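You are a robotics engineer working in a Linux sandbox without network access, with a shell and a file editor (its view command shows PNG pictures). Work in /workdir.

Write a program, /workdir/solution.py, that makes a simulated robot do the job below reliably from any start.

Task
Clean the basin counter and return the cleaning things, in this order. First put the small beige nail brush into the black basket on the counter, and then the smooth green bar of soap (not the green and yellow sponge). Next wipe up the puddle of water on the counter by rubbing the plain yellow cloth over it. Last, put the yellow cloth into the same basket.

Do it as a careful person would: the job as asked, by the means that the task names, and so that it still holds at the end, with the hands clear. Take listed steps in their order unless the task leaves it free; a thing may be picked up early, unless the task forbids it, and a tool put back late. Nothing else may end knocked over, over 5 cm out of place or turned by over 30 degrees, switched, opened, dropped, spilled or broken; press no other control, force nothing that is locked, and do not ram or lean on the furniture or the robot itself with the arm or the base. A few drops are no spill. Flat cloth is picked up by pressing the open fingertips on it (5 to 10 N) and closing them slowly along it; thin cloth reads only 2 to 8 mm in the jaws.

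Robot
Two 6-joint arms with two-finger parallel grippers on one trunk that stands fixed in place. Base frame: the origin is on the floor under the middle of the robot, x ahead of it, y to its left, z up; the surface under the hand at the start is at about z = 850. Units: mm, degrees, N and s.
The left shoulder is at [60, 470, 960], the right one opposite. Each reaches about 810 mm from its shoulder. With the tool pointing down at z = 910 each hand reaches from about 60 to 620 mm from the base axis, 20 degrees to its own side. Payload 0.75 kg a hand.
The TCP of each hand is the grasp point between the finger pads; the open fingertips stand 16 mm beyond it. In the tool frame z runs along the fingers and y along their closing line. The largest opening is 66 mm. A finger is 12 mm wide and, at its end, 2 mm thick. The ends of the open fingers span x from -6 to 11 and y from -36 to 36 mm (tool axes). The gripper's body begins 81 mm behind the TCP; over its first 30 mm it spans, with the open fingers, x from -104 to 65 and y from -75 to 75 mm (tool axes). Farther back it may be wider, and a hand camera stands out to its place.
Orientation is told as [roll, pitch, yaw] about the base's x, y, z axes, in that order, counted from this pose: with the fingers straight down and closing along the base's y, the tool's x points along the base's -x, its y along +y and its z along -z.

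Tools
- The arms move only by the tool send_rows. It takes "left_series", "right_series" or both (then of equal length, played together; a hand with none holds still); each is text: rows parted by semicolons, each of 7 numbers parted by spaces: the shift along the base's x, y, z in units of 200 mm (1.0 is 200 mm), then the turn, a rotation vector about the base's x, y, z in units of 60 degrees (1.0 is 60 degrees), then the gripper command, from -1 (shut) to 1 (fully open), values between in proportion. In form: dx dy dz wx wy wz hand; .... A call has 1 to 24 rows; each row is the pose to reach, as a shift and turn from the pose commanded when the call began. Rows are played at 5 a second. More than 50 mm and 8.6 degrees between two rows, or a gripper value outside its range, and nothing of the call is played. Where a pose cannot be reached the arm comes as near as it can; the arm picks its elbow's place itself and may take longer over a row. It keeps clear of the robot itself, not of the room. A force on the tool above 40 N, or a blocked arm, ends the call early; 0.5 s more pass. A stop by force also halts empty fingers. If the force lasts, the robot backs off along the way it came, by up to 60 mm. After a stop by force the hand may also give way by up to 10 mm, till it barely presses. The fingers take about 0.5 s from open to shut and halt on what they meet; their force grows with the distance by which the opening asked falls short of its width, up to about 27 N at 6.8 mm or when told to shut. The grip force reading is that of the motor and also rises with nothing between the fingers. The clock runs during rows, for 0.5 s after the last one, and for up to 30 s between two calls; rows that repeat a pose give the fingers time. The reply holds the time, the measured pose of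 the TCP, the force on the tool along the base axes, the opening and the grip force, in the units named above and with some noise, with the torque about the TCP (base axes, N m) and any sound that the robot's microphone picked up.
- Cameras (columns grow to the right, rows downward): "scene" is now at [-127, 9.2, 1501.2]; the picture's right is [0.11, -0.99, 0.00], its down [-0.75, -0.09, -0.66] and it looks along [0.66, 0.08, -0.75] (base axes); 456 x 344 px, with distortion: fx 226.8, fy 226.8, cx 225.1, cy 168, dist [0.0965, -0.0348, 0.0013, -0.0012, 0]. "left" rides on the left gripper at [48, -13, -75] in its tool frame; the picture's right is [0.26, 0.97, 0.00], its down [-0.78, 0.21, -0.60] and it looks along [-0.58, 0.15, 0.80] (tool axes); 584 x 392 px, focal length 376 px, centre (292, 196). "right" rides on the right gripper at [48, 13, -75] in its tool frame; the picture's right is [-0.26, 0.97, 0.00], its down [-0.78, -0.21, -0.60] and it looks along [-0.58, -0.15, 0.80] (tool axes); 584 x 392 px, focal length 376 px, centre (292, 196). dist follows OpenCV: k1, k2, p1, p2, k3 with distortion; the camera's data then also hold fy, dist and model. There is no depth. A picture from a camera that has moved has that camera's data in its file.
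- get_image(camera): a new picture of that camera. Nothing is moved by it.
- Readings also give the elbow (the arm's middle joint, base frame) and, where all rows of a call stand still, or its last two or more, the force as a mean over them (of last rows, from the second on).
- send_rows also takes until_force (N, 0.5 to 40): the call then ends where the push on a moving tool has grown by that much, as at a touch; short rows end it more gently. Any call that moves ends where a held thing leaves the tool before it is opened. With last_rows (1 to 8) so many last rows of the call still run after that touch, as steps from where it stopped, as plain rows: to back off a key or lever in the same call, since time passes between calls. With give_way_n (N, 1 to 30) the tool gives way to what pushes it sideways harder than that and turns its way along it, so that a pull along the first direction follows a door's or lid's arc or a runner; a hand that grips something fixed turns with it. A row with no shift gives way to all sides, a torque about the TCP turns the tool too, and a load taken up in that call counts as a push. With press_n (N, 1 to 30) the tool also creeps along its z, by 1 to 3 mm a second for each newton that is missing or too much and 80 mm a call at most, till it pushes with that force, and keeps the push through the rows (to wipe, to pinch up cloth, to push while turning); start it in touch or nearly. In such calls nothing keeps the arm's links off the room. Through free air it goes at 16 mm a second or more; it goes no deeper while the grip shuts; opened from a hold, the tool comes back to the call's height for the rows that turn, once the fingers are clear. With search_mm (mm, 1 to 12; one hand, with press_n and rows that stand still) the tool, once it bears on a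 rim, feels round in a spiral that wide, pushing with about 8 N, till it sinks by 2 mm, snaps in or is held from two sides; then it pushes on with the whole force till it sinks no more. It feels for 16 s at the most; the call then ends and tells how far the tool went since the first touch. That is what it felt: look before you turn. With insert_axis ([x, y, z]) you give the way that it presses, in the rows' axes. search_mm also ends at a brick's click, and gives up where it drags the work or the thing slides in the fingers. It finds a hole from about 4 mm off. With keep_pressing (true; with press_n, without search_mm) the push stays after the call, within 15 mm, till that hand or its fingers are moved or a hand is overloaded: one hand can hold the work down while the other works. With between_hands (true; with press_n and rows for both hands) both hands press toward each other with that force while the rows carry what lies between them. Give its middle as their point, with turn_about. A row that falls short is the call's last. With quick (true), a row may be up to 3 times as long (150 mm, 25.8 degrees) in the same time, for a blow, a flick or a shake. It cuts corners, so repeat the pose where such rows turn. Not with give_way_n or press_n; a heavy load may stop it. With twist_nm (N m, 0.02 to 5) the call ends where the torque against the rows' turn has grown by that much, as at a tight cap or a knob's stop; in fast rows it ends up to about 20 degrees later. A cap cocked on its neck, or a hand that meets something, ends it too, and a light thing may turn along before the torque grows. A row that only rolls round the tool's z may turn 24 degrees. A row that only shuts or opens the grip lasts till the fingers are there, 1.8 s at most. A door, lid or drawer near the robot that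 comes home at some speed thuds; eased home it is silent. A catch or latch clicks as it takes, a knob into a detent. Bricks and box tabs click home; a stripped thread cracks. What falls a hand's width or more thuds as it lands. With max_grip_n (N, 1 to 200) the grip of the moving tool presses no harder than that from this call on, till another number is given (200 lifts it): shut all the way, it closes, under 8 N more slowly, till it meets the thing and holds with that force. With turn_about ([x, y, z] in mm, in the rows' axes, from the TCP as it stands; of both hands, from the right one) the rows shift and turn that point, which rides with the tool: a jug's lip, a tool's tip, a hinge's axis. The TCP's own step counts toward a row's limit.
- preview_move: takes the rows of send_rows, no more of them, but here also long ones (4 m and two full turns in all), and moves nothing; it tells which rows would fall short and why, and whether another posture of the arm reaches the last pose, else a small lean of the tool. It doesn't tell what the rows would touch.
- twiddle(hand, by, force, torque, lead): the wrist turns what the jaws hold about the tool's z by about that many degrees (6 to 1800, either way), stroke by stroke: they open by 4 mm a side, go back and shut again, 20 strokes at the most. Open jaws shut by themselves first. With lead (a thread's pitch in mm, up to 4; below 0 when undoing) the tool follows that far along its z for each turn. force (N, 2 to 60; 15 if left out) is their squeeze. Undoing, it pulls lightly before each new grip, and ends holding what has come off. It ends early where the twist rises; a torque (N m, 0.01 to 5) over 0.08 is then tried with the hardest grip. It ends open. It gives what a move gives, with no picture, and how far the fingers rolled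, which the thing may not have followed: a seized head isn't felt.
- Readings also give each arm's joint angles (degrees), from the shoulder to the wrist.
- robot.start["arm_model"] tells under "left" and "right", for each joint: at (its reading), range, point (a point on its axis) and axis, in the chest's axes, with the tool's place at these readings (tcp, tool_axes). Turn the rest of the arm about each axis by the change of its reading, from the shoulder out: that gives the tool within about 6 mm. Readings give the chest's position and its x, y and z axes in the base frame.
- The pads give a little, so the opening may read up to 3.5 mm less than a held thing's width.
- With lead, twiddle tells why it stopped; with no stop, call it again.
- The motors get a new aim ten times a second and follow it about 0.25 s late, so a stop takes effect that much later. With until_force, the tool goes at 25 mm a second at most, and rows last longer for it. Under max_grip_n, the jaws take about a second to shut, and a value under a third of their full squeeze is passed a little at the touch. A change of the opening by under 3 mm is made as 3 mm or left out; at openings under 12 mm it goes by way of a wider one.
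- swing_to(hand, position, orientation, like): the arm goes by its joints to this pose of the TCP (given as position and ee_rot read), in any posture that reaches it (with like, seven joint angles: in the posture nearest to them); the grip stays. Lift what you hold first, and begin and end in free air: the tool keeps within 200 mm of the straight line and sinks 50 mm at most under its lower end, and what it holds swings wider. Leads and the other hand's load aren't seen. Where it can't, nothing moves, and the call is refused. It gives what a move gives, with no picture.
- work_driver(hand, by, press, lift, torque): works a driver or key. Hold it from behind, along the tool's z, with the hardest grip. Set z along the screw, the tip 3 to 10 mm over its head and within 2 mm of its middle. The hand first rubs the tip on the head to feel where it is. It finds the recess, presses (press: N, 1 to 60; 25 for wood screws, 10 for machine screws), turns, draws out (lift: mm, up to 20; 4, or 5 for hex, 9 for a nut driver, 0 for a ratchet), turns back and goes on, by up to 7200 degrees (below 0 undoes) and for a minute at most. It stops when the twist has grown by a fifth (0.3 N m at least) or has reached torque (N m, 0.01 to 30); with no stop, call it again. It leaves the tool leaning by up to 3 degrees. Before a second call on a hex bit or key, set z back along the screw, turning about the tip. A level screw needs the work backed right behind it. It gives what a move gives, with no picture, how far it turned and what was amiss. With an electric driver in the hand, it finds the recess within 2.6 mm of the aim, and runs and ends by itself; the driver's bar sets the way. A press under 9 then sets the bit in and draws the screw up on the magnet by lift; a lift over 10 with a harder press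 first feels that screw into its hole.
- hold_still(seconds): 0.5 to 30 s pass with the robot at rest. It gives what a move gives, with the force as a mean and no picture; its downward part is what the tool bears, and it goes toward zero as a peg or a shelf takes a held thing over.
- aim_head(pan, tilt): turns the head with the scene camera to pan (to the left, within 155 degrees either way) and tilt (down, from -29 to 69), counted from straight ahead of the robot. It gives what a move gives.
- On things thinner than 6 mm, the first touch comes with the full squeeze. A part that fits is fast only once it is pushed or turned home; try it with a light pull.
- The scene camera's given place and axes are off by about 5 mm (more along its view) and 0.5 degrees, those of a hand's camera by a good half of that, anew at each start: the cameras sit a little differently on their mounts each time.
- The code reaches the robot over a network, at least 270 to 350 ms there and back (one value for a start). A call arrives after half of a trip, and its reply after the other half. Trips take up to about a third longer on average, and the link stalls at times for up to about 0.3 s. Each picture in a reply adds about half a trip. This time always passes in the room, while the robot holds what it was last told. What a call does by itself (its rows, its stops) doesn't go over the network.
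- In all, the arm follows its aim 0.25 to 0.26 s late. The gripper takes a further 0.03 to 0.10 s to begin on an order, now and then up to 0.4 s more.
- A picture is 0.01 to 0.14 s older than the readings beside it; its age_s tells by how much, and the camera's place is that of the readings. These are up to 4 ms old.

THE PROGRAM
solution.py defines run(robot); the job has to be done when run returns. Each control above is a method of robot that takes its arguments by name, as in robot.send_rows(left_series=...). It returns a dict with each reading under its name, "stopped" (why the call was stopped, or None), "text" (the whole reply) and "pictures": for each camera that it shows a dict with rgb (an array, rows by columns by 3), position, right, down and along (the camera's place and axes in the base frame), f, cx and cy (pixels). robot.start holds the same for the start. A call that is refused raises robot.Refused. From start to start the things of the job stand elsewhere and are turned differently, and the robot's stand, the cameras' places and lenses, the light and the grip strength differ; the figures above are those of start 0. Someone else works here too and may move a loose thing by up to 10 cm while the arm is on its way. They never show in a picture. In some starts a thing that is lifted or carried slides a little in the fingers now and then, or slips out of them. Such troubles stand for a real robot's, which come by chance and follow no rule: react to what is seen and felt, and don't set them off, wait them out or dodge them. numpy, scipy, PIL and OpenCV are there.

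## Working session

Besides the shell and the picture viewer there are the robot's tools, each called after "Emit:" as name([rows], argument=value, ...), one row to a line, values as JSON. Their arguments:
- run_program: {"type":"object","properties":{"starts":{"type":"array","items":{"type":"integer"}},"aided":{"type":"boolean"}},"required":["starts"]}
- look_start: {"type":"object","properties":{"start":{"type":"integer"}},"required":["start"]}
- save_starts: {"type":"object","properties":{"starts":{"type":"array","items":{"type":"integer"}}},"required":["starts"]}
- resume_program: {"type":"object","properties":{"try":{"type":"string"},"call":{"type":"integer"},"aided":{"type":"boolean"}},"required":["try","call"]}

Start 0 reads:
clock: 0.0
left_position: [253.8, 333.0, 1184.5]
left_ee_rot: [0.3, 0.3, -0.1]
left_wrist_force: [0.5, -0.3, 1.2]
left_ft_torque: [0.03, -0.03, 0.02]
left_gripper_width: 66.0
left_finger_force: 0.1
left_joint angles: [35.3, -18.0, 0.0, 84.3, 0.0, 114.1, 35.2]
left_elbow: [31.0, 490.8, 1264.2]
right_position: [300.5, -469.6, 1158.5]
right_ee_rot: [0.1, 0.3, 0.0]
right_wrist_force: [0.3, -0.2, -0.2]
right_ft_torque: [-0.01, 0.03, 0.04]
right_gripper_width: 66.0
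right_finger_force: 0.1
right_joint angles: [0.0, -19.3, 0.0, 90.7, 0.1, 108.9, 0.0]
right_elbow: [16.9, -470.0, 1263.2]
chest position: [-0.1, 0.2, 960.1]
chest axes: [[1.0, 0.0, 0.0], [0.0, 1.0, 0.0], [0.0, 0.0, 1.0]]
head pan, tilt: [6.6, 48.7]
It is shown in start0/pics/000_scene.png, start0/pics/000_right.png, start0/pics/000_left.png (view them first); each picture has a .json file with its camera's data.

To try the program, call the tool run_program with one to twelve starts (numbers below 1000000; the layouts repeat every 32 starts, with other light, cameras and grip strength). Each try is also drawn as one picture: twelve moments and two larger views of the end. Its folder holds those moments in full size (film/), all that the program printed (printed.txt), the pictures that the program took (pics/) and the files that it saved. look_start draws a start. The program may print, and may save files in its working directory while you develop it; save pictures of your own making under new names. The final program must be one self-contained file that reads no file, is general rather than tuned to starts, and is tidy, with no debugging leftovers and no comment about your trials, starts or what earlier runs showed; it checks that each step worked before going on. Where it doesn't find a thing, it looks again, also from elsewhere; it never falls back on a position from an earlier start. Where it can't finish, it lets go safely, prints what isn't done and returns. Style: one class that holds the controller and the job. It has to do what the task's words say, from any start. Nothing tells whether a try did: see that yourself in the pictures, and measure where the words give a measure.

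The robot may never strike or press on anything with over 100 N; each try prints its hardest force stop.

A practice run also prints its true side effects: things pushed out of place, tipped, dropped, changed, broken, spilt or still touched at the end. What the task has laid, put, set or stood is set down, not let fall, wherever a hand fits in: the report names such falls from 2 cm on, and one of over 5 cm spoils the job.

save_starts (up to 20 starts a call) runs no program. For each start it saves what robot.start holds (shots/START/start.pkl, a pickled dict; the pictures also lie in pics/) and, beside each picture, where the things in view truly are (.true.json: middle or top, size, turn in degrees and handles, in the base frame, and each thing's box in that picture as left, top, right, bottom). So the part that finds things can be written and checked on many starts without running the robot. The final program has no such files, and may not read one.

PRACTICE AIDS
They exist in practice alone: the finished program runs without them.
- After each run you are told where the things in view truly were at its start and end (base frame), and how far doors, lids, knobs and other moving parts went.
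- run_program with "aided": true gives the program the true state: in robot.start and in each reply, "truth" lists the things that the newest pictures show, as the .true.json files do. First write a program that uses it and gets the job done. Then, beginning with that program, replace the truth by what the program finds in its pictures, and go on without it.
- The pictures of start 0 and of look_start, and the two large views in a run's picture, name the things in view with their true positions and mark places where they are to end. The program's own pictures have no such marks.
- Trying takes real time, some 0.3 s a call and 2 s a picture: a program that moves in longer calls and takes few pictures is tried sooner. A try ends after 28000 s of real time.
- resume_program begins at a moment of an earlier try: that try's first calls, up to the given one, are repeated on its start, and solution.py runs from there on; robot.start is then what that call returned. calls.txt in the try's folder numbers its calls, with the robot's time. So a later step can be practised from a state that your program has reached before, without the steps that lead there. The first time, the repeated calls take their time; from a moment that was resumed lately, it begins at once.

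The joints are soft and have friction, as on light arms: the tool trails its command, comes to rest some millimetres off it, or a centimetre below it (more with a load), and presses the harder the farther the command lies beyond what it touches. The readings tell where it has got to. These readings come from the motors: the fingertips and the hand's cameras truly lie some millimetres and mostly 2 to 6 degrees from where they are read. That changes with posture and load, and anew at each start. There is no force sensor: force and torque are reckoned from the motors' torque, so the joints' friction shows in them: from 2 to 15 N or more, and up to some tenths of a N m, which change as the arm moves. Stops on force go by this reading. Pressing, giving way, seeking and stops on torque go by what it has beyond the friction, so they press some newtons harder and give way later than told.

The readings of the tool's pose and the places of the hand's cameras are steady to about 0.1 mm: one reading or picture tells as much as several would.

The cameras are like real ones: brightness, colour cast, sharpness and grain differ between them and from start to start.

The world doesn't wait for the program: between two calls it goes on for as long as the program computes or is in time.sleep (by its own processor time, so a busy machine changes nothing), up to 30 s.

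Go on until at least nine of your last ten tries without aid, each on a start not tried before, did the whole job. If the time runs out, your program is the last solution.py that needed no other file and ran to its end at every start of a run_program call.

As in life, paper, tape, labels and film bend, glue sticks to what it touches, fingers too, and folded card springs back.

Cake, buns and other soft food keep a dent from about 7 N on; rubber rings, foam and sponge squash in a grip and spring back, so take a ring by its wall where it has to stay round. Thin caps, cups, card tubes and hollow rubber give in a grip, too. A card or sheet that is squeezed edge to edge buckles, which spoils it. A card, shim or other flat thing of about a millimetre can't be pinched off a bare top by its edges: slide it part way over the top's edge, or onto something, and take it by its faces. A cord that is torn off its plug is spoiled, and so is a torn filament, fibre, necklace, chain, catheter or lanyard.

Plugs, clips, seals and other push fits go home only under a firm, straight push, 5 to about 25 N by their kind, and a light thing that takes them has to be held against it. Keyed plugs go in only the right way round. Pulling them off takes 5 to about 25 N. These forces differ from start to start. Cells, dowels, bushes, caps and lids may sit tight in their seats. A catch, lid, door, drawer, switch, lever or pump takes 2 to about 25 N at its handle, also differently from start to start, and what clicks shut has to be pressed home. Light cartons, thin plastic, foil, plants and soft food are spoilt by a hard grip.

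```bash
cd /workdir; ls -laR . | head -50; cat start0/pics/*.json; nproc; python3 -c "import cv2, numpy, scipy; print(cv2.__version__, numpy.__version__, scipy.__version__)"
```

```text
.:
total 16
drwxr-xr-x  4 agent agent 4096 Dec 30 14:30 .
drwxr-xr-x 22 root  root  4096 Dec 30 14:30 ..
drwxr-xr-x  2 agent agent 4096 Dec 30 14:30 pics
drwxr-xr-x  3 agent agent 4096 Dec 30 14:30 start0

./pics:
total 8
drwxr-xr-x 2 agent agent 4096 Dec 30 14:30 .
drwxr-xr-x 4 agent agent 4096 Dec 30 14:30 ..

./start0:
total 12
drwxr-xr-x 3 agent agent 4096 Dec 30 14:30 .
drwxr-xr-x 4 agent agent 4096 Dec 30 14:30 ..
drwxr-xr-x 2 agent agent 4096 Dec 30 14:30 pics

./start0/pics:
total 788
drwxr-xr-x 2 agent agent   4096 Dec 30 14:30 .
drwxr-xr-x 3 agent agent   4096 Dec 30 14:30 ..
-rw-r--r-- 1 agent agent    196 Jan  1  1970 000_left.json
-rw-r--r-- 1 agent agent 259997 Jan  1  1970 000_left.png
-rw-r--r-- 1 agent agent    197 Jan  1  1970 000_right.json
-rw-r--r-- 1 agent agent 299862 Jan  1  1970 000_right.png
-rw-r--r-- 1 agent agent    274 Jan  1  1970 000_scene.json
-rw-r--r-- 1 agent agent 217229 Jan  1  1970 000_scene.png
{"position": [205.8, 319.5, 1259.2], "right": [-0.2552, 0.9669, 0.0058], "down": [0.7791, 0.2021, 0.5936], "along": [0.5727, 0.1559, -0.8048], "f": 376.0, "cx": 292.0, "cy": 196.0, "age_s": 0.128}{"position": [252.6, -457.5, 1233.0], "right": [0.2552, 0.9669, 0.0004], "down": [0.7785, -0.2057, 0.5929], "along": [0.5734, -0.151, -0.8052], "f": 376.0, "cx": 292.0, "cy": 196.0, "age_s": 0.126}{"position": [-127.0, 9.2, 1501.2], "right": [0.1146, -0.9934, 0.0], "down": [-0.7464, -0.0861, -0.6599], "along": [0.6555, 0.0757, -0.7514], "f": 226.8, "cx": 225.1, "cy": 168.0, "fy": 226.8, "dist": [0.0965, -0.0348, 0.0013, -0.0012, 0], "model": "radial", "age_s": 0.126}2
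4.12.0 2.3.5 1.16.1
```

View /workdir/start0/pics/000_scene.png

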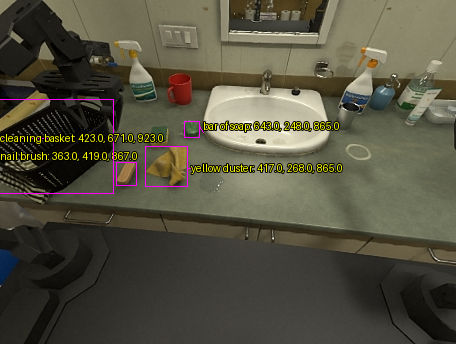

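View /workdir/start0/pics/000_right.png

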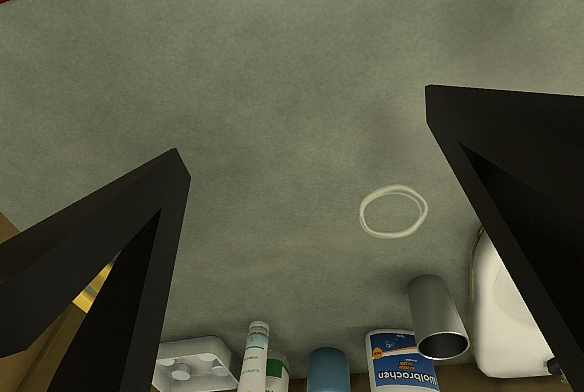

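View /workdir/start0/pics/000_left.png

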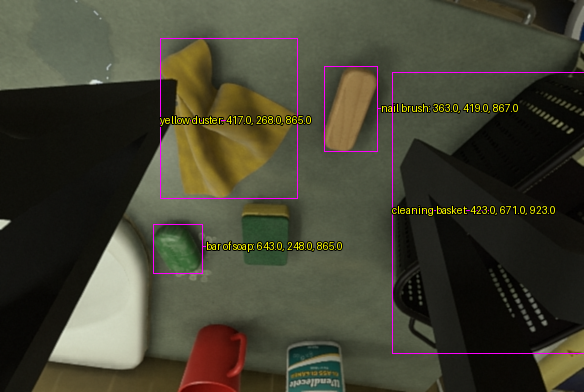

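Emit:
save_starts(starts=[0,1,2,3,4,5,6,7,8,9,10,11,12,13,14,15,16,17,18,19])

```text
shots/0: start.pkl, pics/000_scene.true.json, pics/000_right.true.json, pics/000_left.true.json
shots/1: start.pkl, pics/000_scene.true.json, pics/000_right.true.json, pics/000_left.true.json
shots/2: start.pkl, pics/000_scene.true.json, pics/000_right.true.json, pics/000_left.true.json
shots/3: start.pkl, pics/000_scene.true.json, pics/000_right.true.json, pics/000_left.true.json
shots/4: start.pkl, pics/000_scene.true.json, pics/000_right.true.json, pics/000_left.true.json
shots/5: start.pkl, pics/000_scene.true.json, pics/000_right.true.json, pics/000_left.true.json
shots/6: start.pkl, pics/000_scene.true.json, pics/000_right.true.json, pics/000_left.true.json
shots/7: start.pkl, pics/000_scene.true.json, pics/000_right.true.json, pics/000_left.true.json
shots/8: start.pkl, pics/000_scene.true.json, pics/000_right.true.json, pics/000_left.true.json
shots/9: start.pkl, pics/000_scene.true.json, pics/000_right.true.json, pics/000_left.true.json
shots/10: start.pkl, pics/000_scene.true.json, pics/000_right.true.json, pics/000_left.true.json
shots/11: start.pkl, pics/000_scene.true.json, pics/000_right.true.json, pics/000_left.true.json
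shots/12: start.pkl, pics/000_scene.true.json, pics/000_right.true.json, pics/000_left.true.json
shots/13: start.pkl, pics/000_scene.true.json, pics/000_right.true.json, pics/000_left.true.json
shots/14: start.pkl, pics/000_scene.true.json, pics/000_right.true.json, pics/000_left.true.json
shots/15: start.pkl, pics/000_scene.true.json, pics/000_right.true.json, pics/000_left.true.json
shots/16: start.pkl, pics/000_scene.true.json, pics/000_right.true.json, pics/000_left.true.json
shots/17: start.pkl, pics/000_scene.true.json, pics/000_right.true.json, pics/000_left.true.json
shots/18: start.pkl, pics/000_scene.true.json, pics/000_right.true.json, pics/000_left.true.json
shots/19: start.pkl, pics/000_scene.true.json, pics/000_right.true.json, pics/000_left.true.json
```

```bash
cd /workdir; ls shots/0 shots/0/pics; cat shots/0/pics/*.true.json; python3 -c "
import pickle
s=pickle.load(open('shots/0/start.pkl','rb'))
for k,v in s.items():
    if k=='pictures':
        for c,p in v.items():
            print(c,{a:(b if a!='rgb' else b.shape) for a,b in p.items()})
    else: print(k,repr(v))
"
```

```text
shots/0:
pics
start.pkl

shots/0/pics:
000_left.json
000_left.png
000_left.true.json
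000_right.json
000_right.png
000_right.true.json
000_scene.json
000_scene.png
000_scene.true.json
{"time_s": 0.0, "things": [{"name": "nail brush", "centre": [363.0, 419.0, 867.0], "size": [95.0, 36.0, 34.0], "yaw": -179.0, "tilt": 0, "foot_top_z": [850.0, 884.0], "box": [324, 66, 377, 151]}, {"name": "bar of soap", "centre": [643.0, 248.0, 865.0], "size": [87.0, 57.0, 30.0], "yaw": -154.0, "tilt": 0, "foot_top_z": [850.0, 880.0], "box": [153, 224, 202, 273]}, {"name": "yellow duster", "centre": [417.0, 268.0, 865.0], "corners": [[478.0, 338.0, 851.0], [392.0, 368.0, 852.0], [357.0, 217.0, 869.0], [545.0, 247.0, 852.0]], "top_z": 899.0, "own_corners": [[361.0, 261.0, 851.0], [428.0, 270.0, 851.0], [545.0, 247.0, 852.0], [392.0, 368.0, 852.0]], "lies_open": 0.42, "box": [160, 38, 297, 198]}, {"name": "cleaning basket", "centre": [423.0, 671.0, 923.0], "size": [383.0, 262.0, 146.0], "yaw": -20.0, "tilt": 0, "foot_top_z": [850.0, 996.0], "handles": [[249.0, 736.0, 992.0], [597.0, 606.0, 992.0]], "box": [392, 72, 584, 353]}]}{"time_s": 0.0, "things": [{"name": "nail brush", "centre": [363.0, 419.0, 867.0], "size": [95.0, 36.0, 34.0], "yaw": -179.0, "tilt": 0, "foot_top_z": [850.0, 884.0]}, {"name": "bar of soap", "centre": [643.0, 248.0, 865.0], "size": [87.0, 57.0, 30.0], "yaw": -154.0, "tilt": 0, "foot_top_z": [850.0, 880.0]}, {"name": "yellow duster", "centre": [417.0, 268.0, 865.0], "corners": [[478.0, 338.0, 851.0], [392.0, 368.0, 852.0], [357.0, 217.0, 869.0], [545.0, 247.0, 852.0]], "top_z": 899.0, "own_corners": [[361.0, 261.0, 851.0], [428.0, 270.0, 851.0], [545.0, 247.0, 852.0], [392.0, 368.0, 852.0]], "lies_open": 0.42}, {"name": "cleaning basket", "centre": [423.0, 671.0, 923.0], "size": [383.0, 262.0, 146.0], "yaw": -20.0, "tilt": 0, "foot_top_z": [850.0, 996.0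], "handles": [[249.0, 736.0, 992.0], [597.0, 606.0, 992.0]]}]}{"time_s": 0.0, "things": [{"name": "nail brush", "centre": [363.0, 419.0, 867.0], "size": [95.0, 36.0, 34.0], "yaw": -179.0, "tilt": 0, "foot_top_z": [850.0, 884.0], "box": [116, 162, 136, 185]}, {"name": "bar of soap", "centre": [643.0, 248.0, 865.0], "size": [87.0, 57.0, 30.0], "yaw": -154.0, "tilt": 0, "foot_top_z": [850.0, 880.0], "box": [184, 121, 199, 137]}, {"name": "yellow duster", "centre": [417.0, 268.0, 865.0], "corners": [[478.0, 338.0, 851.0], [392.0, 368.0, 852.0], [357.0, 217.0, 869.0], [545.0, 247.0, 852.0]], "top_z": 899.0, "own_corners": [[361.0, 261.0, 851.0], [428.0, 270.0, 851.0], [545.0, 247.0, 852.0], [392.0, 368.0, 852.0]], "lies_open": 0.42, "box": [145, 146, 187, 186]}, {"name": "cleaning basket", "centre": [423.0, 671.0, 923.0], "size": [383.0, 262.0, 146.0], "yaw": -20.0, "tilt": 0, "foot_top_z": [850.0, 996.0], "handles": [[249.0, 736.0, 992.0], [597.0, 606.0, 992.0]], "box": [-13, 99, 113, 193]}]}stopped None
text 'clock: 0.0\nleft_position: [253.8, 333.0, 1184.5]\nleft_ee_rot: [0.3, 0.3, -0.1]\nleft_wrist_force: [0.5, -0.3, 1.2]\nleft_ft_torque: [0.03, -0.03, 0.02]\nleft_gripper_width: 66.0\nleft_finger_force: 0.1\nleft_joint angles: [35.3, -18.0, 0.0, 84.3, 0.0, 114.1, 35.2]\nleft_elbow: [31.0, 490.8, 1264.2]\nright_position: [300.5, -469.6, 1158.5]\nright_ee_rot: [0.1, 0.3, 0.0]\nright_wrist_force: [0.3, -0.2, -0.2]\nright_ft_torque: [-0.01, 0.03, 0.04]\nright_gripper_width: 66.0\nright_finger_force: 0.1\nright_joint angles: [0.0, -19.3, 0.0, 90.7, 0.1, 108.9, 0.0]\nright_elbow: [16.9, -470.0, 1263.2]\nchest position: [-0.1, 0.2, 960.1]\nchest axes: [[1.0, 0.0, 0.0], [0.0, 1.0, 0.0], [0.0, 0.0, 1.0]]\nhead pan, tilt: [6.6, 48.7]'
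clock 0.0
left_position [253.8, 333.0, 1184.5]
left_ee_rot [0.3, 0.3, -0.1]
left_wrist_force [0.5, -0.3, 1.2]
left_ft_torque [0.03, -0.03, 0.02]
left_gripper_width 66.0
left_finger_force 0.1
left_joint angles [35.3, -18.0, 0.0, 84.3, 0.0, 114.1, 35.2]
left_elbow [31.0, 490.8, 1264.2]
right_position [300.5, -469.6, 1158.5]
right_ee_rot [0.1, 0.3, 0.0]
right_wrist_force [0.3, -0.2, -0.2]
right_ft_torque [-0.01, 0.03, 0.04]
right_gripper_width 66.0
right_finger_force 0.1
right_joint angles [0.0, -19.3, 0.0, 90.7, 0.1, 108.9, 0.0]
right_elbow [16.9, -470.0, 1263.2]
chest position [-0.1, 0.2, 960.1]
chest axes [[1.0, 0.0, 0.0], [0.0, 1.0, 0.0], [0.0, 0.0, 1.0]]
head pan, tilt [6.6, 48.7]
scene {'position': array([-127. ,    9.2, 1501.2]), 'right': array([ 0.1146, -0.9934,  0.    ]), 'down': array([-0.7464, -0.0861, -0.6599]), 'along': array([ 0.6555,  0.0757, -0.7514]), 'f': 226.8, 'cx': 225.1, 'cy': 168.0, 'fy': 226.8, 'dist': array([ 0.0965, -0.0348,  0.0013, -0.0012,  0.    ]), 'model': 'radial', 'age_s': 0.126, 'rgb': (344, 456, 3)}
right {'position': array([ 252.6, -457.5, 1233. ]), 'right': array([2.552e-01, 9.669e-01, 4.000e-04]), 'down': array([ 0.7785, -0.2057,  0.5929]), 'along': array([ 0.5734, -0.151 , -0.8052]), 'f': 376.0, 'cx': 292.0, 'cy': 196.0, 'age_s': 0.126, 'rgb': (392, 584, 3)}
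left {'position': array([ 205.8,  319.5, 1259.2]), 'right': array([-0.2552,  0.9669,  0.0058]), 'down': array([0.7791, 0.2021, 0.5936]), 'along': array([ 0.5727,  0.1559, -0.8048]), 'f': 376.0, 'cx': 292.0, 'cy': 196.0, 'age_s': 0.128, 'rgb': (392, 584, 3)}
arm_model {'left': {'at': [35.27, -17.96, 0.0, 84.31, -0.03, 114.13, 35.16], 'range': [[-175.0, 175.0], [-104.0, 70.0], [0.0, 0.0], [2.0, 178.0], [-175.0, 175.0], [-105.0, 126.0], [-175.0, 175.0]], 'point': [[60.0, 470.0, -48.0], [60.0, 470.0, 0.0], [60.0, 470.0, 0.0], [30.7, 490.7, 303.7], [180.3, 384.9, 384.0], [255.1, 332.0, 424.1], [254.4, 332.6, 319.3]], 'axis': [[0.0, 0.0, -1.0], [0.5775, 0.8164, 0.0], [0.0, 0.0, 0.0], [0.5775, 0.8164, 0.0], [-0.7479, 0.529, -0.4011], [0.5773, 0.8165, 0.0004], [0.0066, -0.0052, 1.0]], 'slides': [False, False, False, False, False, False, False], 'tcp': [253.8, 333.0, 224.3], 'tool_axes': [[-1.0, 0.001, 0.0058], [0.001, 1.0, 0.0052], [-0.0058, 0.0052, -1.0]]}, 'right': {'at': [-0.02, -19.27, 0.0, 90.73, 0.14, 108.87, -0.04], 'range': [[-175.0, 175.0], [-104.0, 70.0], [0.0, 0.0], [2.0, 178.0], [-175.0, 175.0], [-105.0, 126.0], [-175.0, 175.0]], 'point': [[60.0, -470.0, -48.1], [60.0, -470.0, 0.0], [60.0, -470.0, 0.0], [17.2, -470.0, 302.8], [206.8, -470.1, 366.5], [301.6, -470.1, 398.3], [301.0, -469.8, 293.5]], 'axis': [[0.0, 0.0, 1.0], [0.0004, 1.0, 0.0], [0.0, 0.0, 0.0], [0.0004, 1.0, 0.0], [0.9481, -0.0004, 0.318], [-0.0004, 1.0, 0.0024], [-0.0057, 0.0024, -1.0]], 'slides': [False, False, False, False, False, False, False], 'tcp': [300.5, -469.6, 198.5], 'tool_axes': [[-1.0, -0.0004, 0.0049], [-0.0004, 1.0, 0.0024], [-0.0049, 0.0024, -1.0]]}}
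```

```bash
cd /workdir; mkdir -p dev; cat > dev/montage.py <<'E'
import sys,pickle,cv2,numpy as np
def load(s): return pickle.load(open(f'/workdir/shots/{s}/start.pkl','rb'))
def grid(ims,cols):
    h=max(i.shape[0] for i in ims); w=max(i.shape[1] for i in ims)
    rows=(len(ims)+cols-1)//cols
    G=np.zeros((rows*h,cols*w,3),np.uint8)
    for k,i in enumerate(ims):
        G[k//cols*h:k//cols*h+i.shape[0],k%cols*w:k%cols*w+i.shape[1]]=i
    return G
if __name__=='__main__':
    cam=sys.argv[1]; out=sys.argv[2]; cols=int(sys.argv[3]); sc=float(sys.argv[4]); st=list(map(int,sys.argv[5:]))
    ims=[]
    for s in st:
        im=load(s)['pictures'][cam]['rgb'][:,:,::-1].copy()
        im=cv2.resize(im,None,fx=sc,fy=sc,interpolation=cv2.INTER_CUBIC)
        cv2.putText(im,str(s),(5,20),0,0.7,(0,255,255),2); ims.append(im)
    cv2.imwrite(out,grid(ims,cols))
E
python3 dev/montage.py scene dev/m1.png 3 1.3 0 1 2 3 4 5 6 7 8; python3 dev/montage.py scene dev/m2.png 3 1.3 9 10 11 12 13 14 15 16 17
python3 - <<'E'
import json,pickle
for s in range(20):
    st=pickle.load(open(f'/workdir/shots/{s}/start.pkl','rb'))
    T={}
    for c in ['scene','left','right']:
        for t in json.load(open(f'/workdir/shots/{s}/pics/000_{c}.true.json'))['things']: T[t['name']]=t
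    print(s,st['left_position'],st['right_position'],st['head pan, tilt'],st['chest position'])
    for n,t in T.items(): print('    ',n,t['centre'],t.get('size'),t.get('yaw'),t.get('top_z'),t.get('lies_open'),t.get('foot_top_z'))
E
```

```text
0 [253.8, 333.0, 1184.5] [300.5, -469.6, 1158.5] [6.6, 48.7] [-0.1, 0.2, 960.1]
     nail brush [363.0, 419.0, 867.0] [95.0, 36.0, 34.0] -179.0 None None [850.0, 884.0]
     bar of soap [643.0, 248.0, 865.0] [87.0, 57.0, 30.0] -154.0 None None [850.0, 880.0]
     yellow duster [417.0, 268.0, 865.0] None None 899.0 0.42 None
     cleaning basket [423.0, 671.0, 923.0] [383.0, 262.0, 146.0] -20.0 None None [850.0, 996.0]
1 [265.9, 406.6, 1184.7] [300.5, -469.9, 1159.0] [6.1, 54.8] [-0.0, 0.1, 960.0]
     nail brush [335.0, 462.0, 867.0] [95.0, 36.0, 34.0] 151.0 None None [850.0, 884.0]
     cleaning basket [418.0, 663.0, 923.0] [383.0, 262.0, 146.0] 177.0 None None [850.0, 996.0]
     bar of soap [584.0, 293.0, 865.0] [87.0, 57.0, 30.0] -134.0 None None [850.0, 880.0]
     yellow duster [367.0, 318.0, 865.0] None None 899.0 0.42 None
     sponge [530.0, 420.0, 866.0] None None 882.0 None None
2 [277.0, 314.1, 1184.2] [300.7, -470.1, 1158.4] [6.5, 57.3] [-0.0, -0.0, 960.1]
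     nail brush [397.0, 395.0, 867.0] [95.0, 36.0, 34.0] -96.0 None None [850.0, 884.0]
     cleaning basket [396.0, 630.0, 923.0] [383.0, 262.0, 146.0] -168.0 None None [850.0, 996.0]
     bar of soap [526.0, 235.0, 865.0] [87.0, 57.0, 30.0] -90.0 None None [850.0, 880.0]
     yellow duster [367.0, 267.0, 865.0] None None 899.0 0.41 None
     sponge [530.0, 370.0, 866.0] None None 882.0 None None
3 [284.7, 307.2, 1184.4] [300.8, -470.0, 1158.1] [5.3, 41.1] [0.1, -0.1, 960.0]
     nail brush [277.0, 393.0, 867.0] [95.0, 36.0, 34.0] 67.0 None None [850.0, 884.0]
     bar of soap [620.0, 258.0, 865.0] [87.0, 57.0, 30.0] 105.0 None None [850.0, 880.0]
     yellow duster [417.0, 268.0, 865.0] None None 899.0 0.42 None
     cleaning basket [498.0, 652.0, 923.0] [383.0, 262.0, 146.0] 169.0 None None [850.0, 996.0]
     sponge [580.0, 370.0, 866.0] None None 882.0 None None
4 [273.7, 422.0, 1184.5] [300.7, -470.3, 1158.6] [7.6, 56.9] [0.0, -0.2, 959.9]
     nail brush [348.0, 441.0, 867.0] [95.0, 36.0, 34.0] 139.0 None None [850.0, 884.0]
     bar of soap [661.0, 302.0, 865.0] [87.0, 57.0, 30.0] -59.0 None None [850.0, 880.0]
     yellow duster [467.0, 318.0, 865.0] None None 899.0 0.42 None
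     cleaning basket [485.0, 740.0, 923.0] [383.0, 262.0, 146.0] -160.0 None None [850.0, 996.0]
5 [272.1, 409.9, 1185.0] [300.5, -470.3, 1158.4] [8.5, 37.4] [0.1, -0.1, 960.0]
     nail brush [369.0, 449.0, 867.0] [95.0, 36.0, 34.0] 102.0 None None [850.0, 884.0]
     bar of soap [701.0, 291.0, 865.0] [87.0, 57.0, 30.0] -43.0 None None [850.0, 880.0]
     yellow duster [467.0, 318.0, 865.0] None None 899.0 0.42 None
     cleaning basket [470.0, 763.0, 923.0] [383.0, 262.0, 146.0] 177.0 None None [850.0, 996.0]
6 [271.9, 318.4, 1184.6] [300.6, -469.8, 1158.5] [5.9, 46.1] [-0.1, 0.1, 960.1]
     nail brush [308.0, 444.0, 867.0] [95.0, 36.0, 34.0] -119.0 None None [850.0, 884.0]
     cleaning basket [416.0, 690.0, 923.0] [383.0, 262.0, 146.0] -167.0 None None [850.0, 996.0]
     bar of soap [545.0, 275.0, 865.0] [87.0, 57.0, 30.0] -167.0 None None [850.0, 880.0]
     yellow duster [367.0, 268.0, 865.0] None None 899.0 0.42 None
     sponge [530.0, 370.0, 866.0] None None 882.0 None None
7 [290.8, 428.0, 1184.7] [300.4, -469.5, 1158.2] [8.3, 46.8] [0.1, -0.1, 960.1]
     nail brush [345.0, 453.0, 867.0] [95.0, 36.0, 34.0] -154.0 None None [850.0, 884.0]
     cleaning basket [376.0, 717.0, 923.0] [383.0, 262.0, 146.0] 77.0 None None [850.0, 996.0]
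     bar of soap [662.0, 310.0, 865.0] [87.0, 57.0, 30.0] 39.0 None None [850.0, 880.0]
     yellow duster [417.0, 318.0, 865.0] None None 899.0 0.42 None
     checked cloth [334.0, 589.0, 871.0] None None 906.0 0.44 None
     sponge [580.0, 420.0, 866.0] None None 882.0 None None
8 [324.0, 477.7, 1184.1] [300.5, -469.9, 1158.5] [6.2, 39.3] [-0.0, -0.1, 960.0]
     nail brush [326.0, 441.0, 867.0] [95.0, 36.0, 34.0] 158.0 None None [850.0, 884.0]
     cleaning basket [445.0, 672.0, 923.0] [383.0, 262.0, 146.0] 6.0 None None [850.0, 996.0]
     bar of soap [582.0, 230.0, 865.0] [87.0, 57.0, 30.0] -11.0 None None [850.0, 880.0]
     yellow duster [367.0, 268.0, 865.0] None None 899.0 0.42 None
     checked cloth [310.0, 671.0, 871.0] None None 906.0 0.44 None
     sponge [530.0, 370.0, 866.0] None None 882.0 None None
9 [281.5, 310.6, 1184.0] [300.3, -470.3, 1158.8] [3.7, 49.2] [-0.1, -0.1, 960.1]
     nail brush [485.0, 398.0, 867.0] [95.0, 36.0, 34.0] 147.0 None None [850.0, 884.0]
     bar of soap [606.0, 237.0, 865.0] [87.0, 57.0, 30.0] -180.0 None None [850.0, 880.0]
     yellow duster [466.0, 268.0, 865.0] None None 900.0 0.42 None
     cleaning basket [480.0, 618.0, 923.0] [383.0, 262.0, 146.0] -7.0 None None [850.0, 996.0]
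10 [253.5, 363.9, 1184.5] [300.5, -469.8, 1158.8] [7.3, 58.6] [0.1, -0.1, 959.9]
     nail brush [286.0, 375.0, 867.0] [95.0, 36.0, 34.0] 18.0 None None [850.0, 884.0]
     bar of soap [578.0, 245.0, 865.0] [87.0, 57.0, 30.0] -147.0 None None [850.0, 880.0]
     yellow duster [416.0, 269.0, 865.0] None None 899.0 0.43 None
     cleaning basket [432.0, 657.0, 923.0] [383.0, 262.0, 146.0] -148.0 None None [850.0, 996.0]
11 [309.1, 446.3, 1184.7] [300.0, -470.6, 1158.0] [5.3, 43.0] [0.0, -0.0, 960.1]
     nail brush [268.0, 398.0, 867.0] [95.0, 36.0, 34.0] -94.0 None None [850.0, 884.0]
     cleaning basket [349.0, 631.0, 923.0] [383.0, 262.0, 146.0] -176.0 None None [850.0, 996.0]
     bar of soap [578.0, 279.0, 865.0] [87.0, 57.0, 30.0] 5.0 None None [850.0, 880.0]
     yellow duster [367.0, 268.0, 865.0] None None 899.0 0.42 None
     sponge [530.0, 370.0, 866.0] None None 882.0 None None
     checked cloth [484.0, 626.0, 871.0] None None 906.0 0.44 None
12 [257.7, 330.4, 1208.8] [300.6, -469.6, 1158.0] [0.9, 41.4] [0.0, -0.1, 959.9]
     nail brush [389.0, 397.0, 867.0] [95.0, 36.0, 34.0] 175.0 None None [850.0, 884.0]
     bar of soap [622.0, 198.0, 865.0] [87.0, 57.0, 30.0] -47.0 None None [850.0, 880.0]
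     yellow duster [417.0, 218.0, 865.0] None None 899.0 0.42 None
     cleaning basket [494.0, 624.0, 923.0] [383.0, 262.0, 146.0] 176.0 None None [850.0, 996.0]
13 [292.8, 299.3, 1184.2] [300.4, -470.1, 1158.2] [2.0, 36.3] [0.0, -0.1, 960.0]
     nail brush [510.0, 392.0, 867.0] [95.0, 36.0, 34.0] -22.0 None None [850.0, 884.0]
     bar of soap [683.0, 208.0, 865.0] [87.0, 57.0, 30.0] 16.0 None None [850.0, 880.0]
     yellow duster [467.0, 218.0, 865.0] None None 899.0 0.42 None
     cleaning basket [453.0, 596.0, 923.0] [383.0, 262.0, 146.0] 172.0 None None [850.0, 996.0]
14 [281.6, 410.1, 1184.2] [300.5, -470.4, 1158.1] [4.9, 38.2] [0.0, 0.1, 960.0]
     nail brush [465.0, 429.0, 867.0] [95.0, 36.0, 34.0] 95.0 None None [850.0, 884.0]
     bar of soap [597.0, 243.0, 865.0] [87.0, 57.0, 30.0] -129.0 None None [850.0, 880.0]
     yellow duster [417.0, 268.0, 865.0] None None 899.0 0.42 None
     cleaning basket [465.0, 713.0, 923.0] [383.0, 262.0, 146.0] 173.0 None None [850.0, 996.0]
     sponge [580.0, 370.0, 866.0] None None 882.0 None None
15 [313.7, 454.7, 1184.8] [300.3, -469.8, 1158.4] [6.6, 53.4] [-0.0, 0.0, 960.0]
     nail brush [239.0, 493.0, 867.0] [95.0, 36.0, 34.0] 160.0 None None [850.0, 884.0]
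     cleaning basket [443.0, 671.0, 923.0] [383.0, 262.0, 146.0] 89.0 None None [850.0, 996.0]
     bar of soap [634.0, 359.0, 865.0] [87.0, 57.0, 30.0] 96.0 None None [850.0, 880.0]
     yellow duster [367.0, 318.0, 865.0] None None 899.0 0.42 None
     checked cloth [427.0, 537.0, 870.0] None None 905.0 0.45 None
     sponge [530.0, 420.0, 866.0] None None 882.0 None None
16 [259.9, 328.2, 1184.0] [300.7, -470.4, 1158.4] [7.3, 38.1] [-0.0, 0.1, 960.1]
     nail brush [420.0, 554.0, 867.0] [95.0, 36.0, 34.0] -104.0 None None [850.0, 884.0]
     bar of soap [672.0, 289.0, 865.0] [87.0, 57.0, 30.0] -172.0 None None [850.0, 880.0]
     yellow duster [417.0, 318.0, 865.0] None None 899.0 0.42 None
     cleaning basket [490.0, 763.0, 923.0] [383.0, 262.0, 146.0] -176.0 None None [850.0, 996.0]
17 [277.3, 313.3, 1184.7] [300.7, -470.0, 1158.7] [4.8, 51.4] [-0.2, -0.1, 959.9]
     nail brush [260.0, 349.0, 867.0] [95.0, 36.0, 34.0] 37.0 None None [850.0, 884.0]
     cleaning basket [400.0, 619.0, 923.0] [383.0, 262.0, 146.0] 164.0 None None [850.0, 996.0]
     bar of soap [576.0, 193.0, 865.0] [87.0, 57.0, 30.0] 79.0 None None [850.0, 880.0]
     yellow duster [367.0, 218.0, 865.0] None None 899.0 0.42 None
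     sponge [530.0, 320.0, 866.0] None None 882.0 None None
18 [297.2, 389.0, 1183.9] [300.4, -469.8, 1158.3] [4.1, 38.7] [-0.1, -0.0, 959.8]
     nail brush [321.0, 393.0, 867.0] [95.0, 36.0, 34.0] -35.0 None None [850.0, 884.0]
     cleaning basket [412.0, 656.0, 923.0] [383.0, 262.0, 146.0] -87.0 None None [850.0, 996.0]
     bar of soap [606.0, 234.0, 865.0] [87.0, 57.0, 30.0] -60.0 None None [850.0, 880.0]
     yellow duster [417.0, 268.0, 865.0] None None 899.0 0.42 None
     sponge [580.0, 370.0, 866.0] None None 882.0 None None
19 [285.1, 307.0, 1184.2] [300.6, -469.6, 1158.4] [5.5, 49.2] [-0.3, -0.1, 959.9]
     nail brush [359.0, 392.0, 867.0] [95.0, 36.0, 34.0] -50.0 None None [850.0, 884.0]
     bar of soap [582.0, 243.0, 865.0] [87.0, 57.0, 30.0] 51.0 None None [850.0, 880.0]
     yellow duster [417.0, 267.0, 865.0] None None 899.0 0.41 None
     cleaning basket [401.0, 641.0, 923.0] [383.0, 262.0, 146.0] 162.0 None None [850.0, 996.0]
     sponge [580.0, 370.0, 866.0] None None 882.0 None None
```

View /workdir/dev/m1.png

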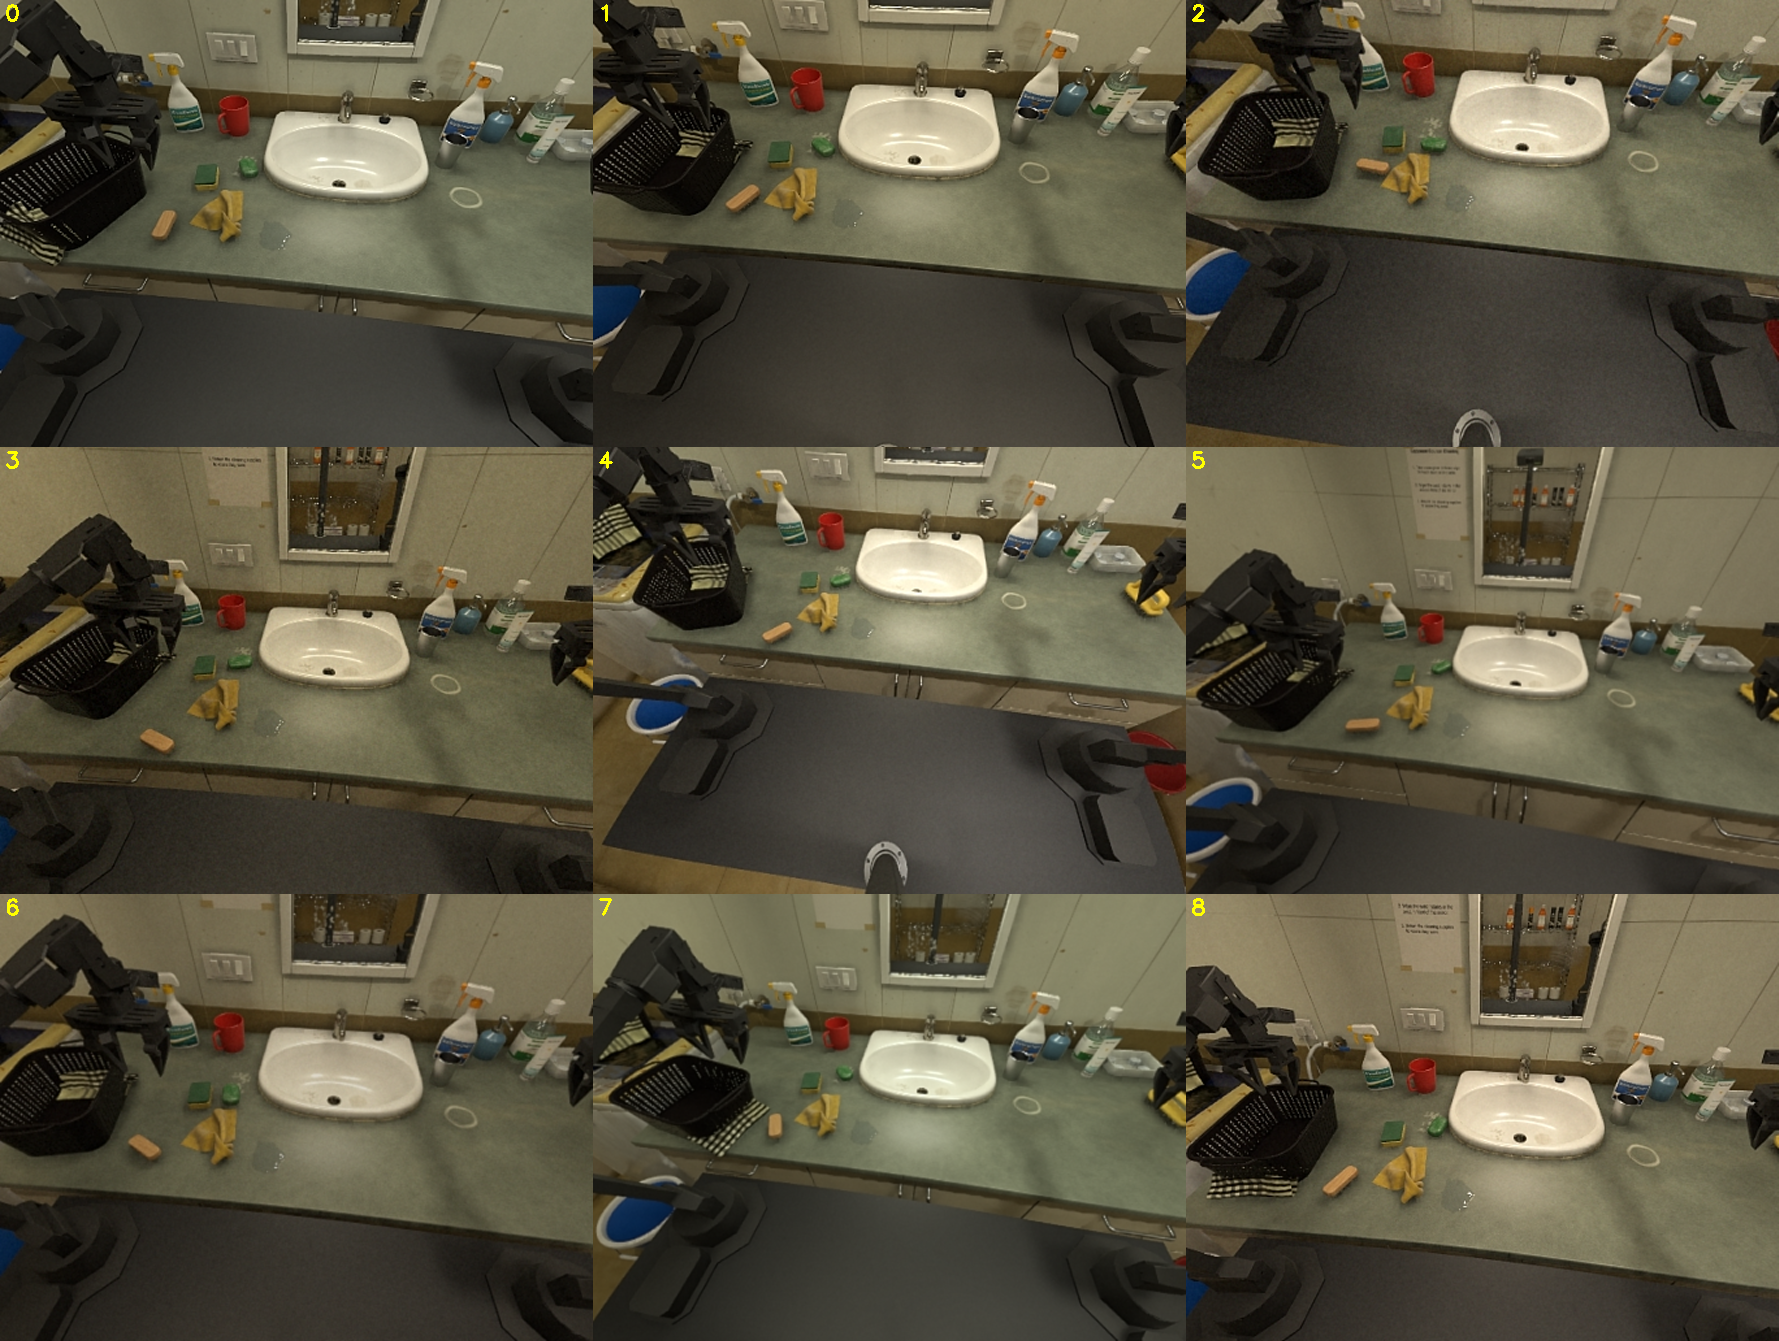

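View /workdir/dev/m2.png

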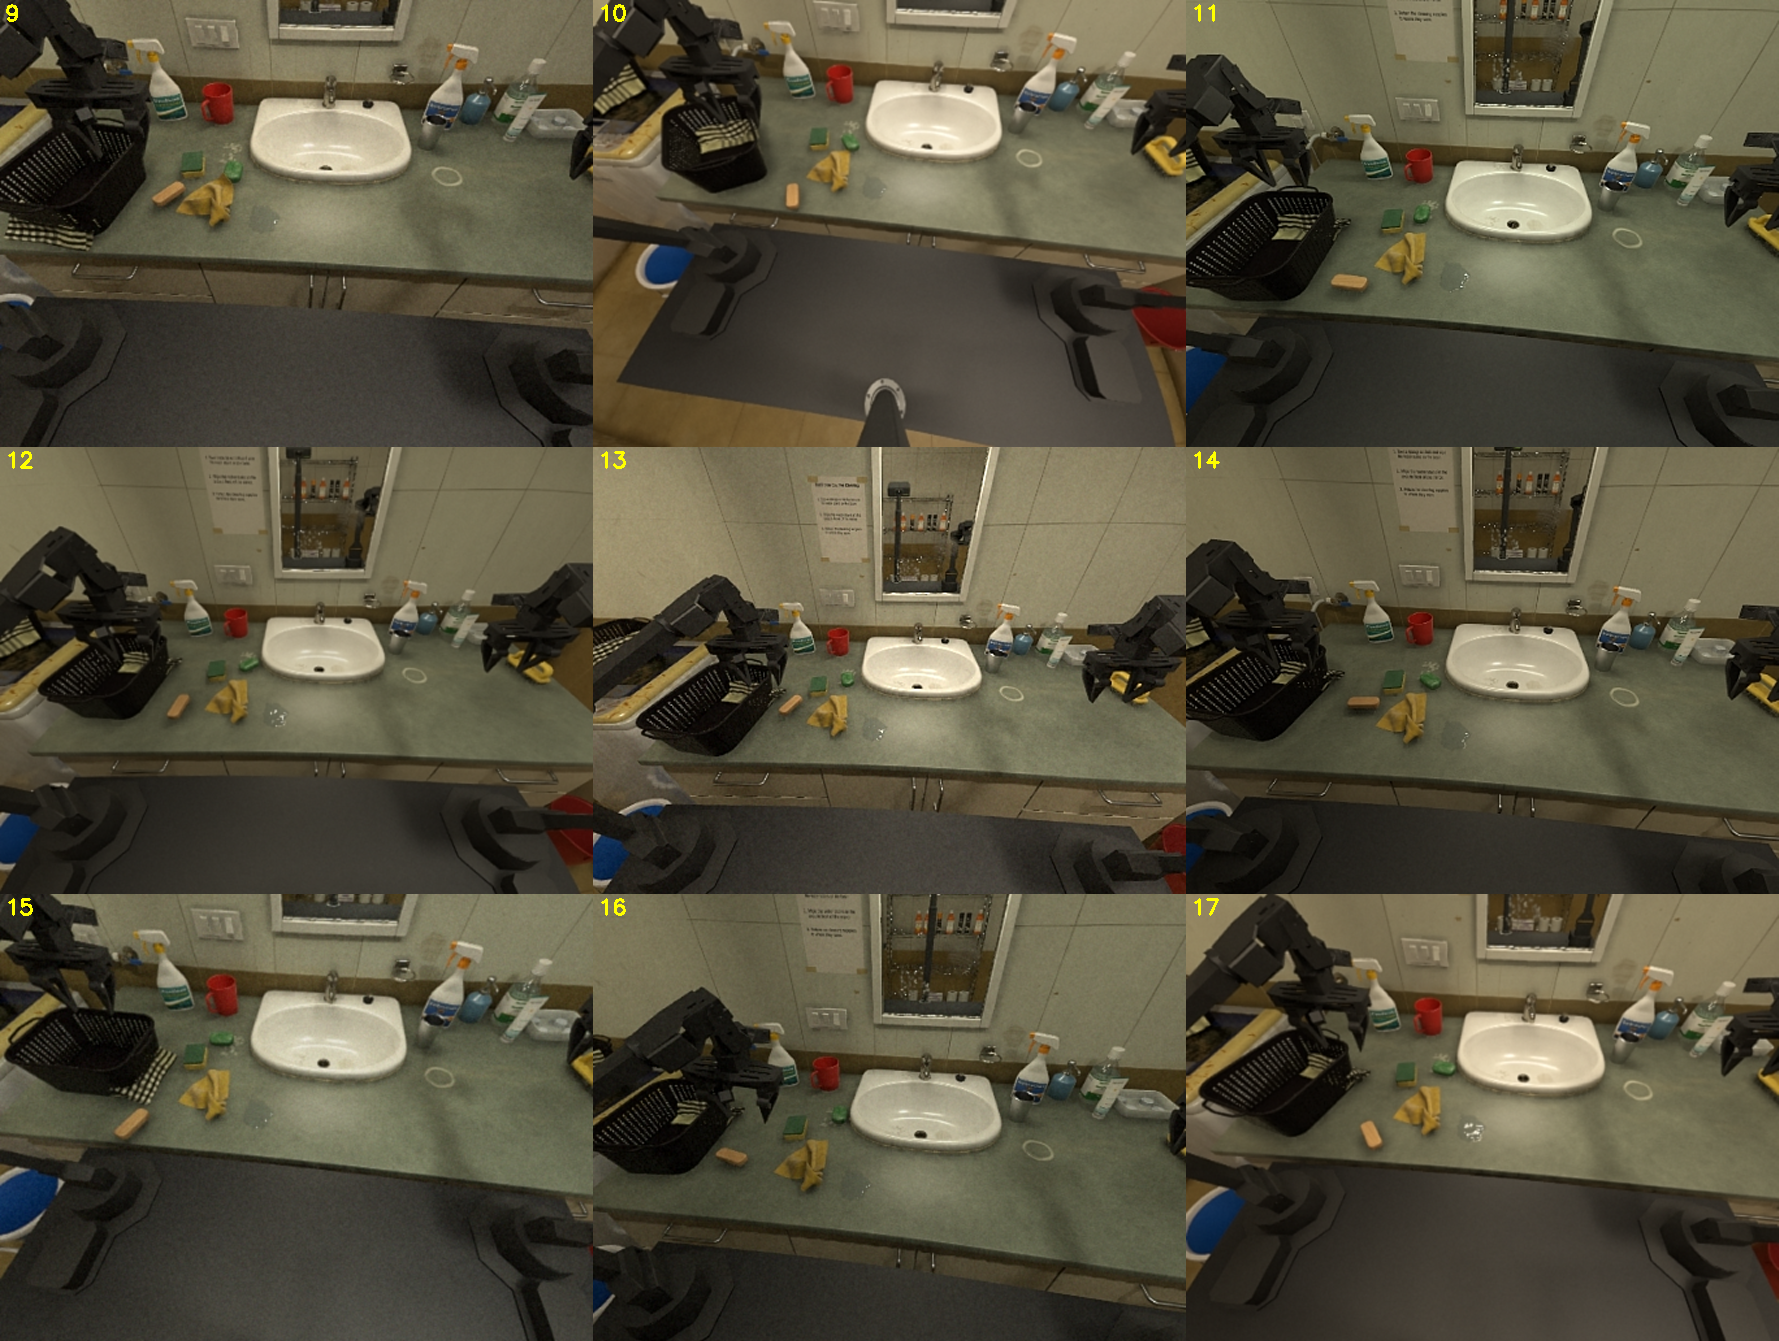

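```bash
cd /workdir; python3 dev/montage.py left dev/m1.png 3 1 0 1 2 3 4 5 6 7 8 9 10 11;
```

```text
(no output)
```

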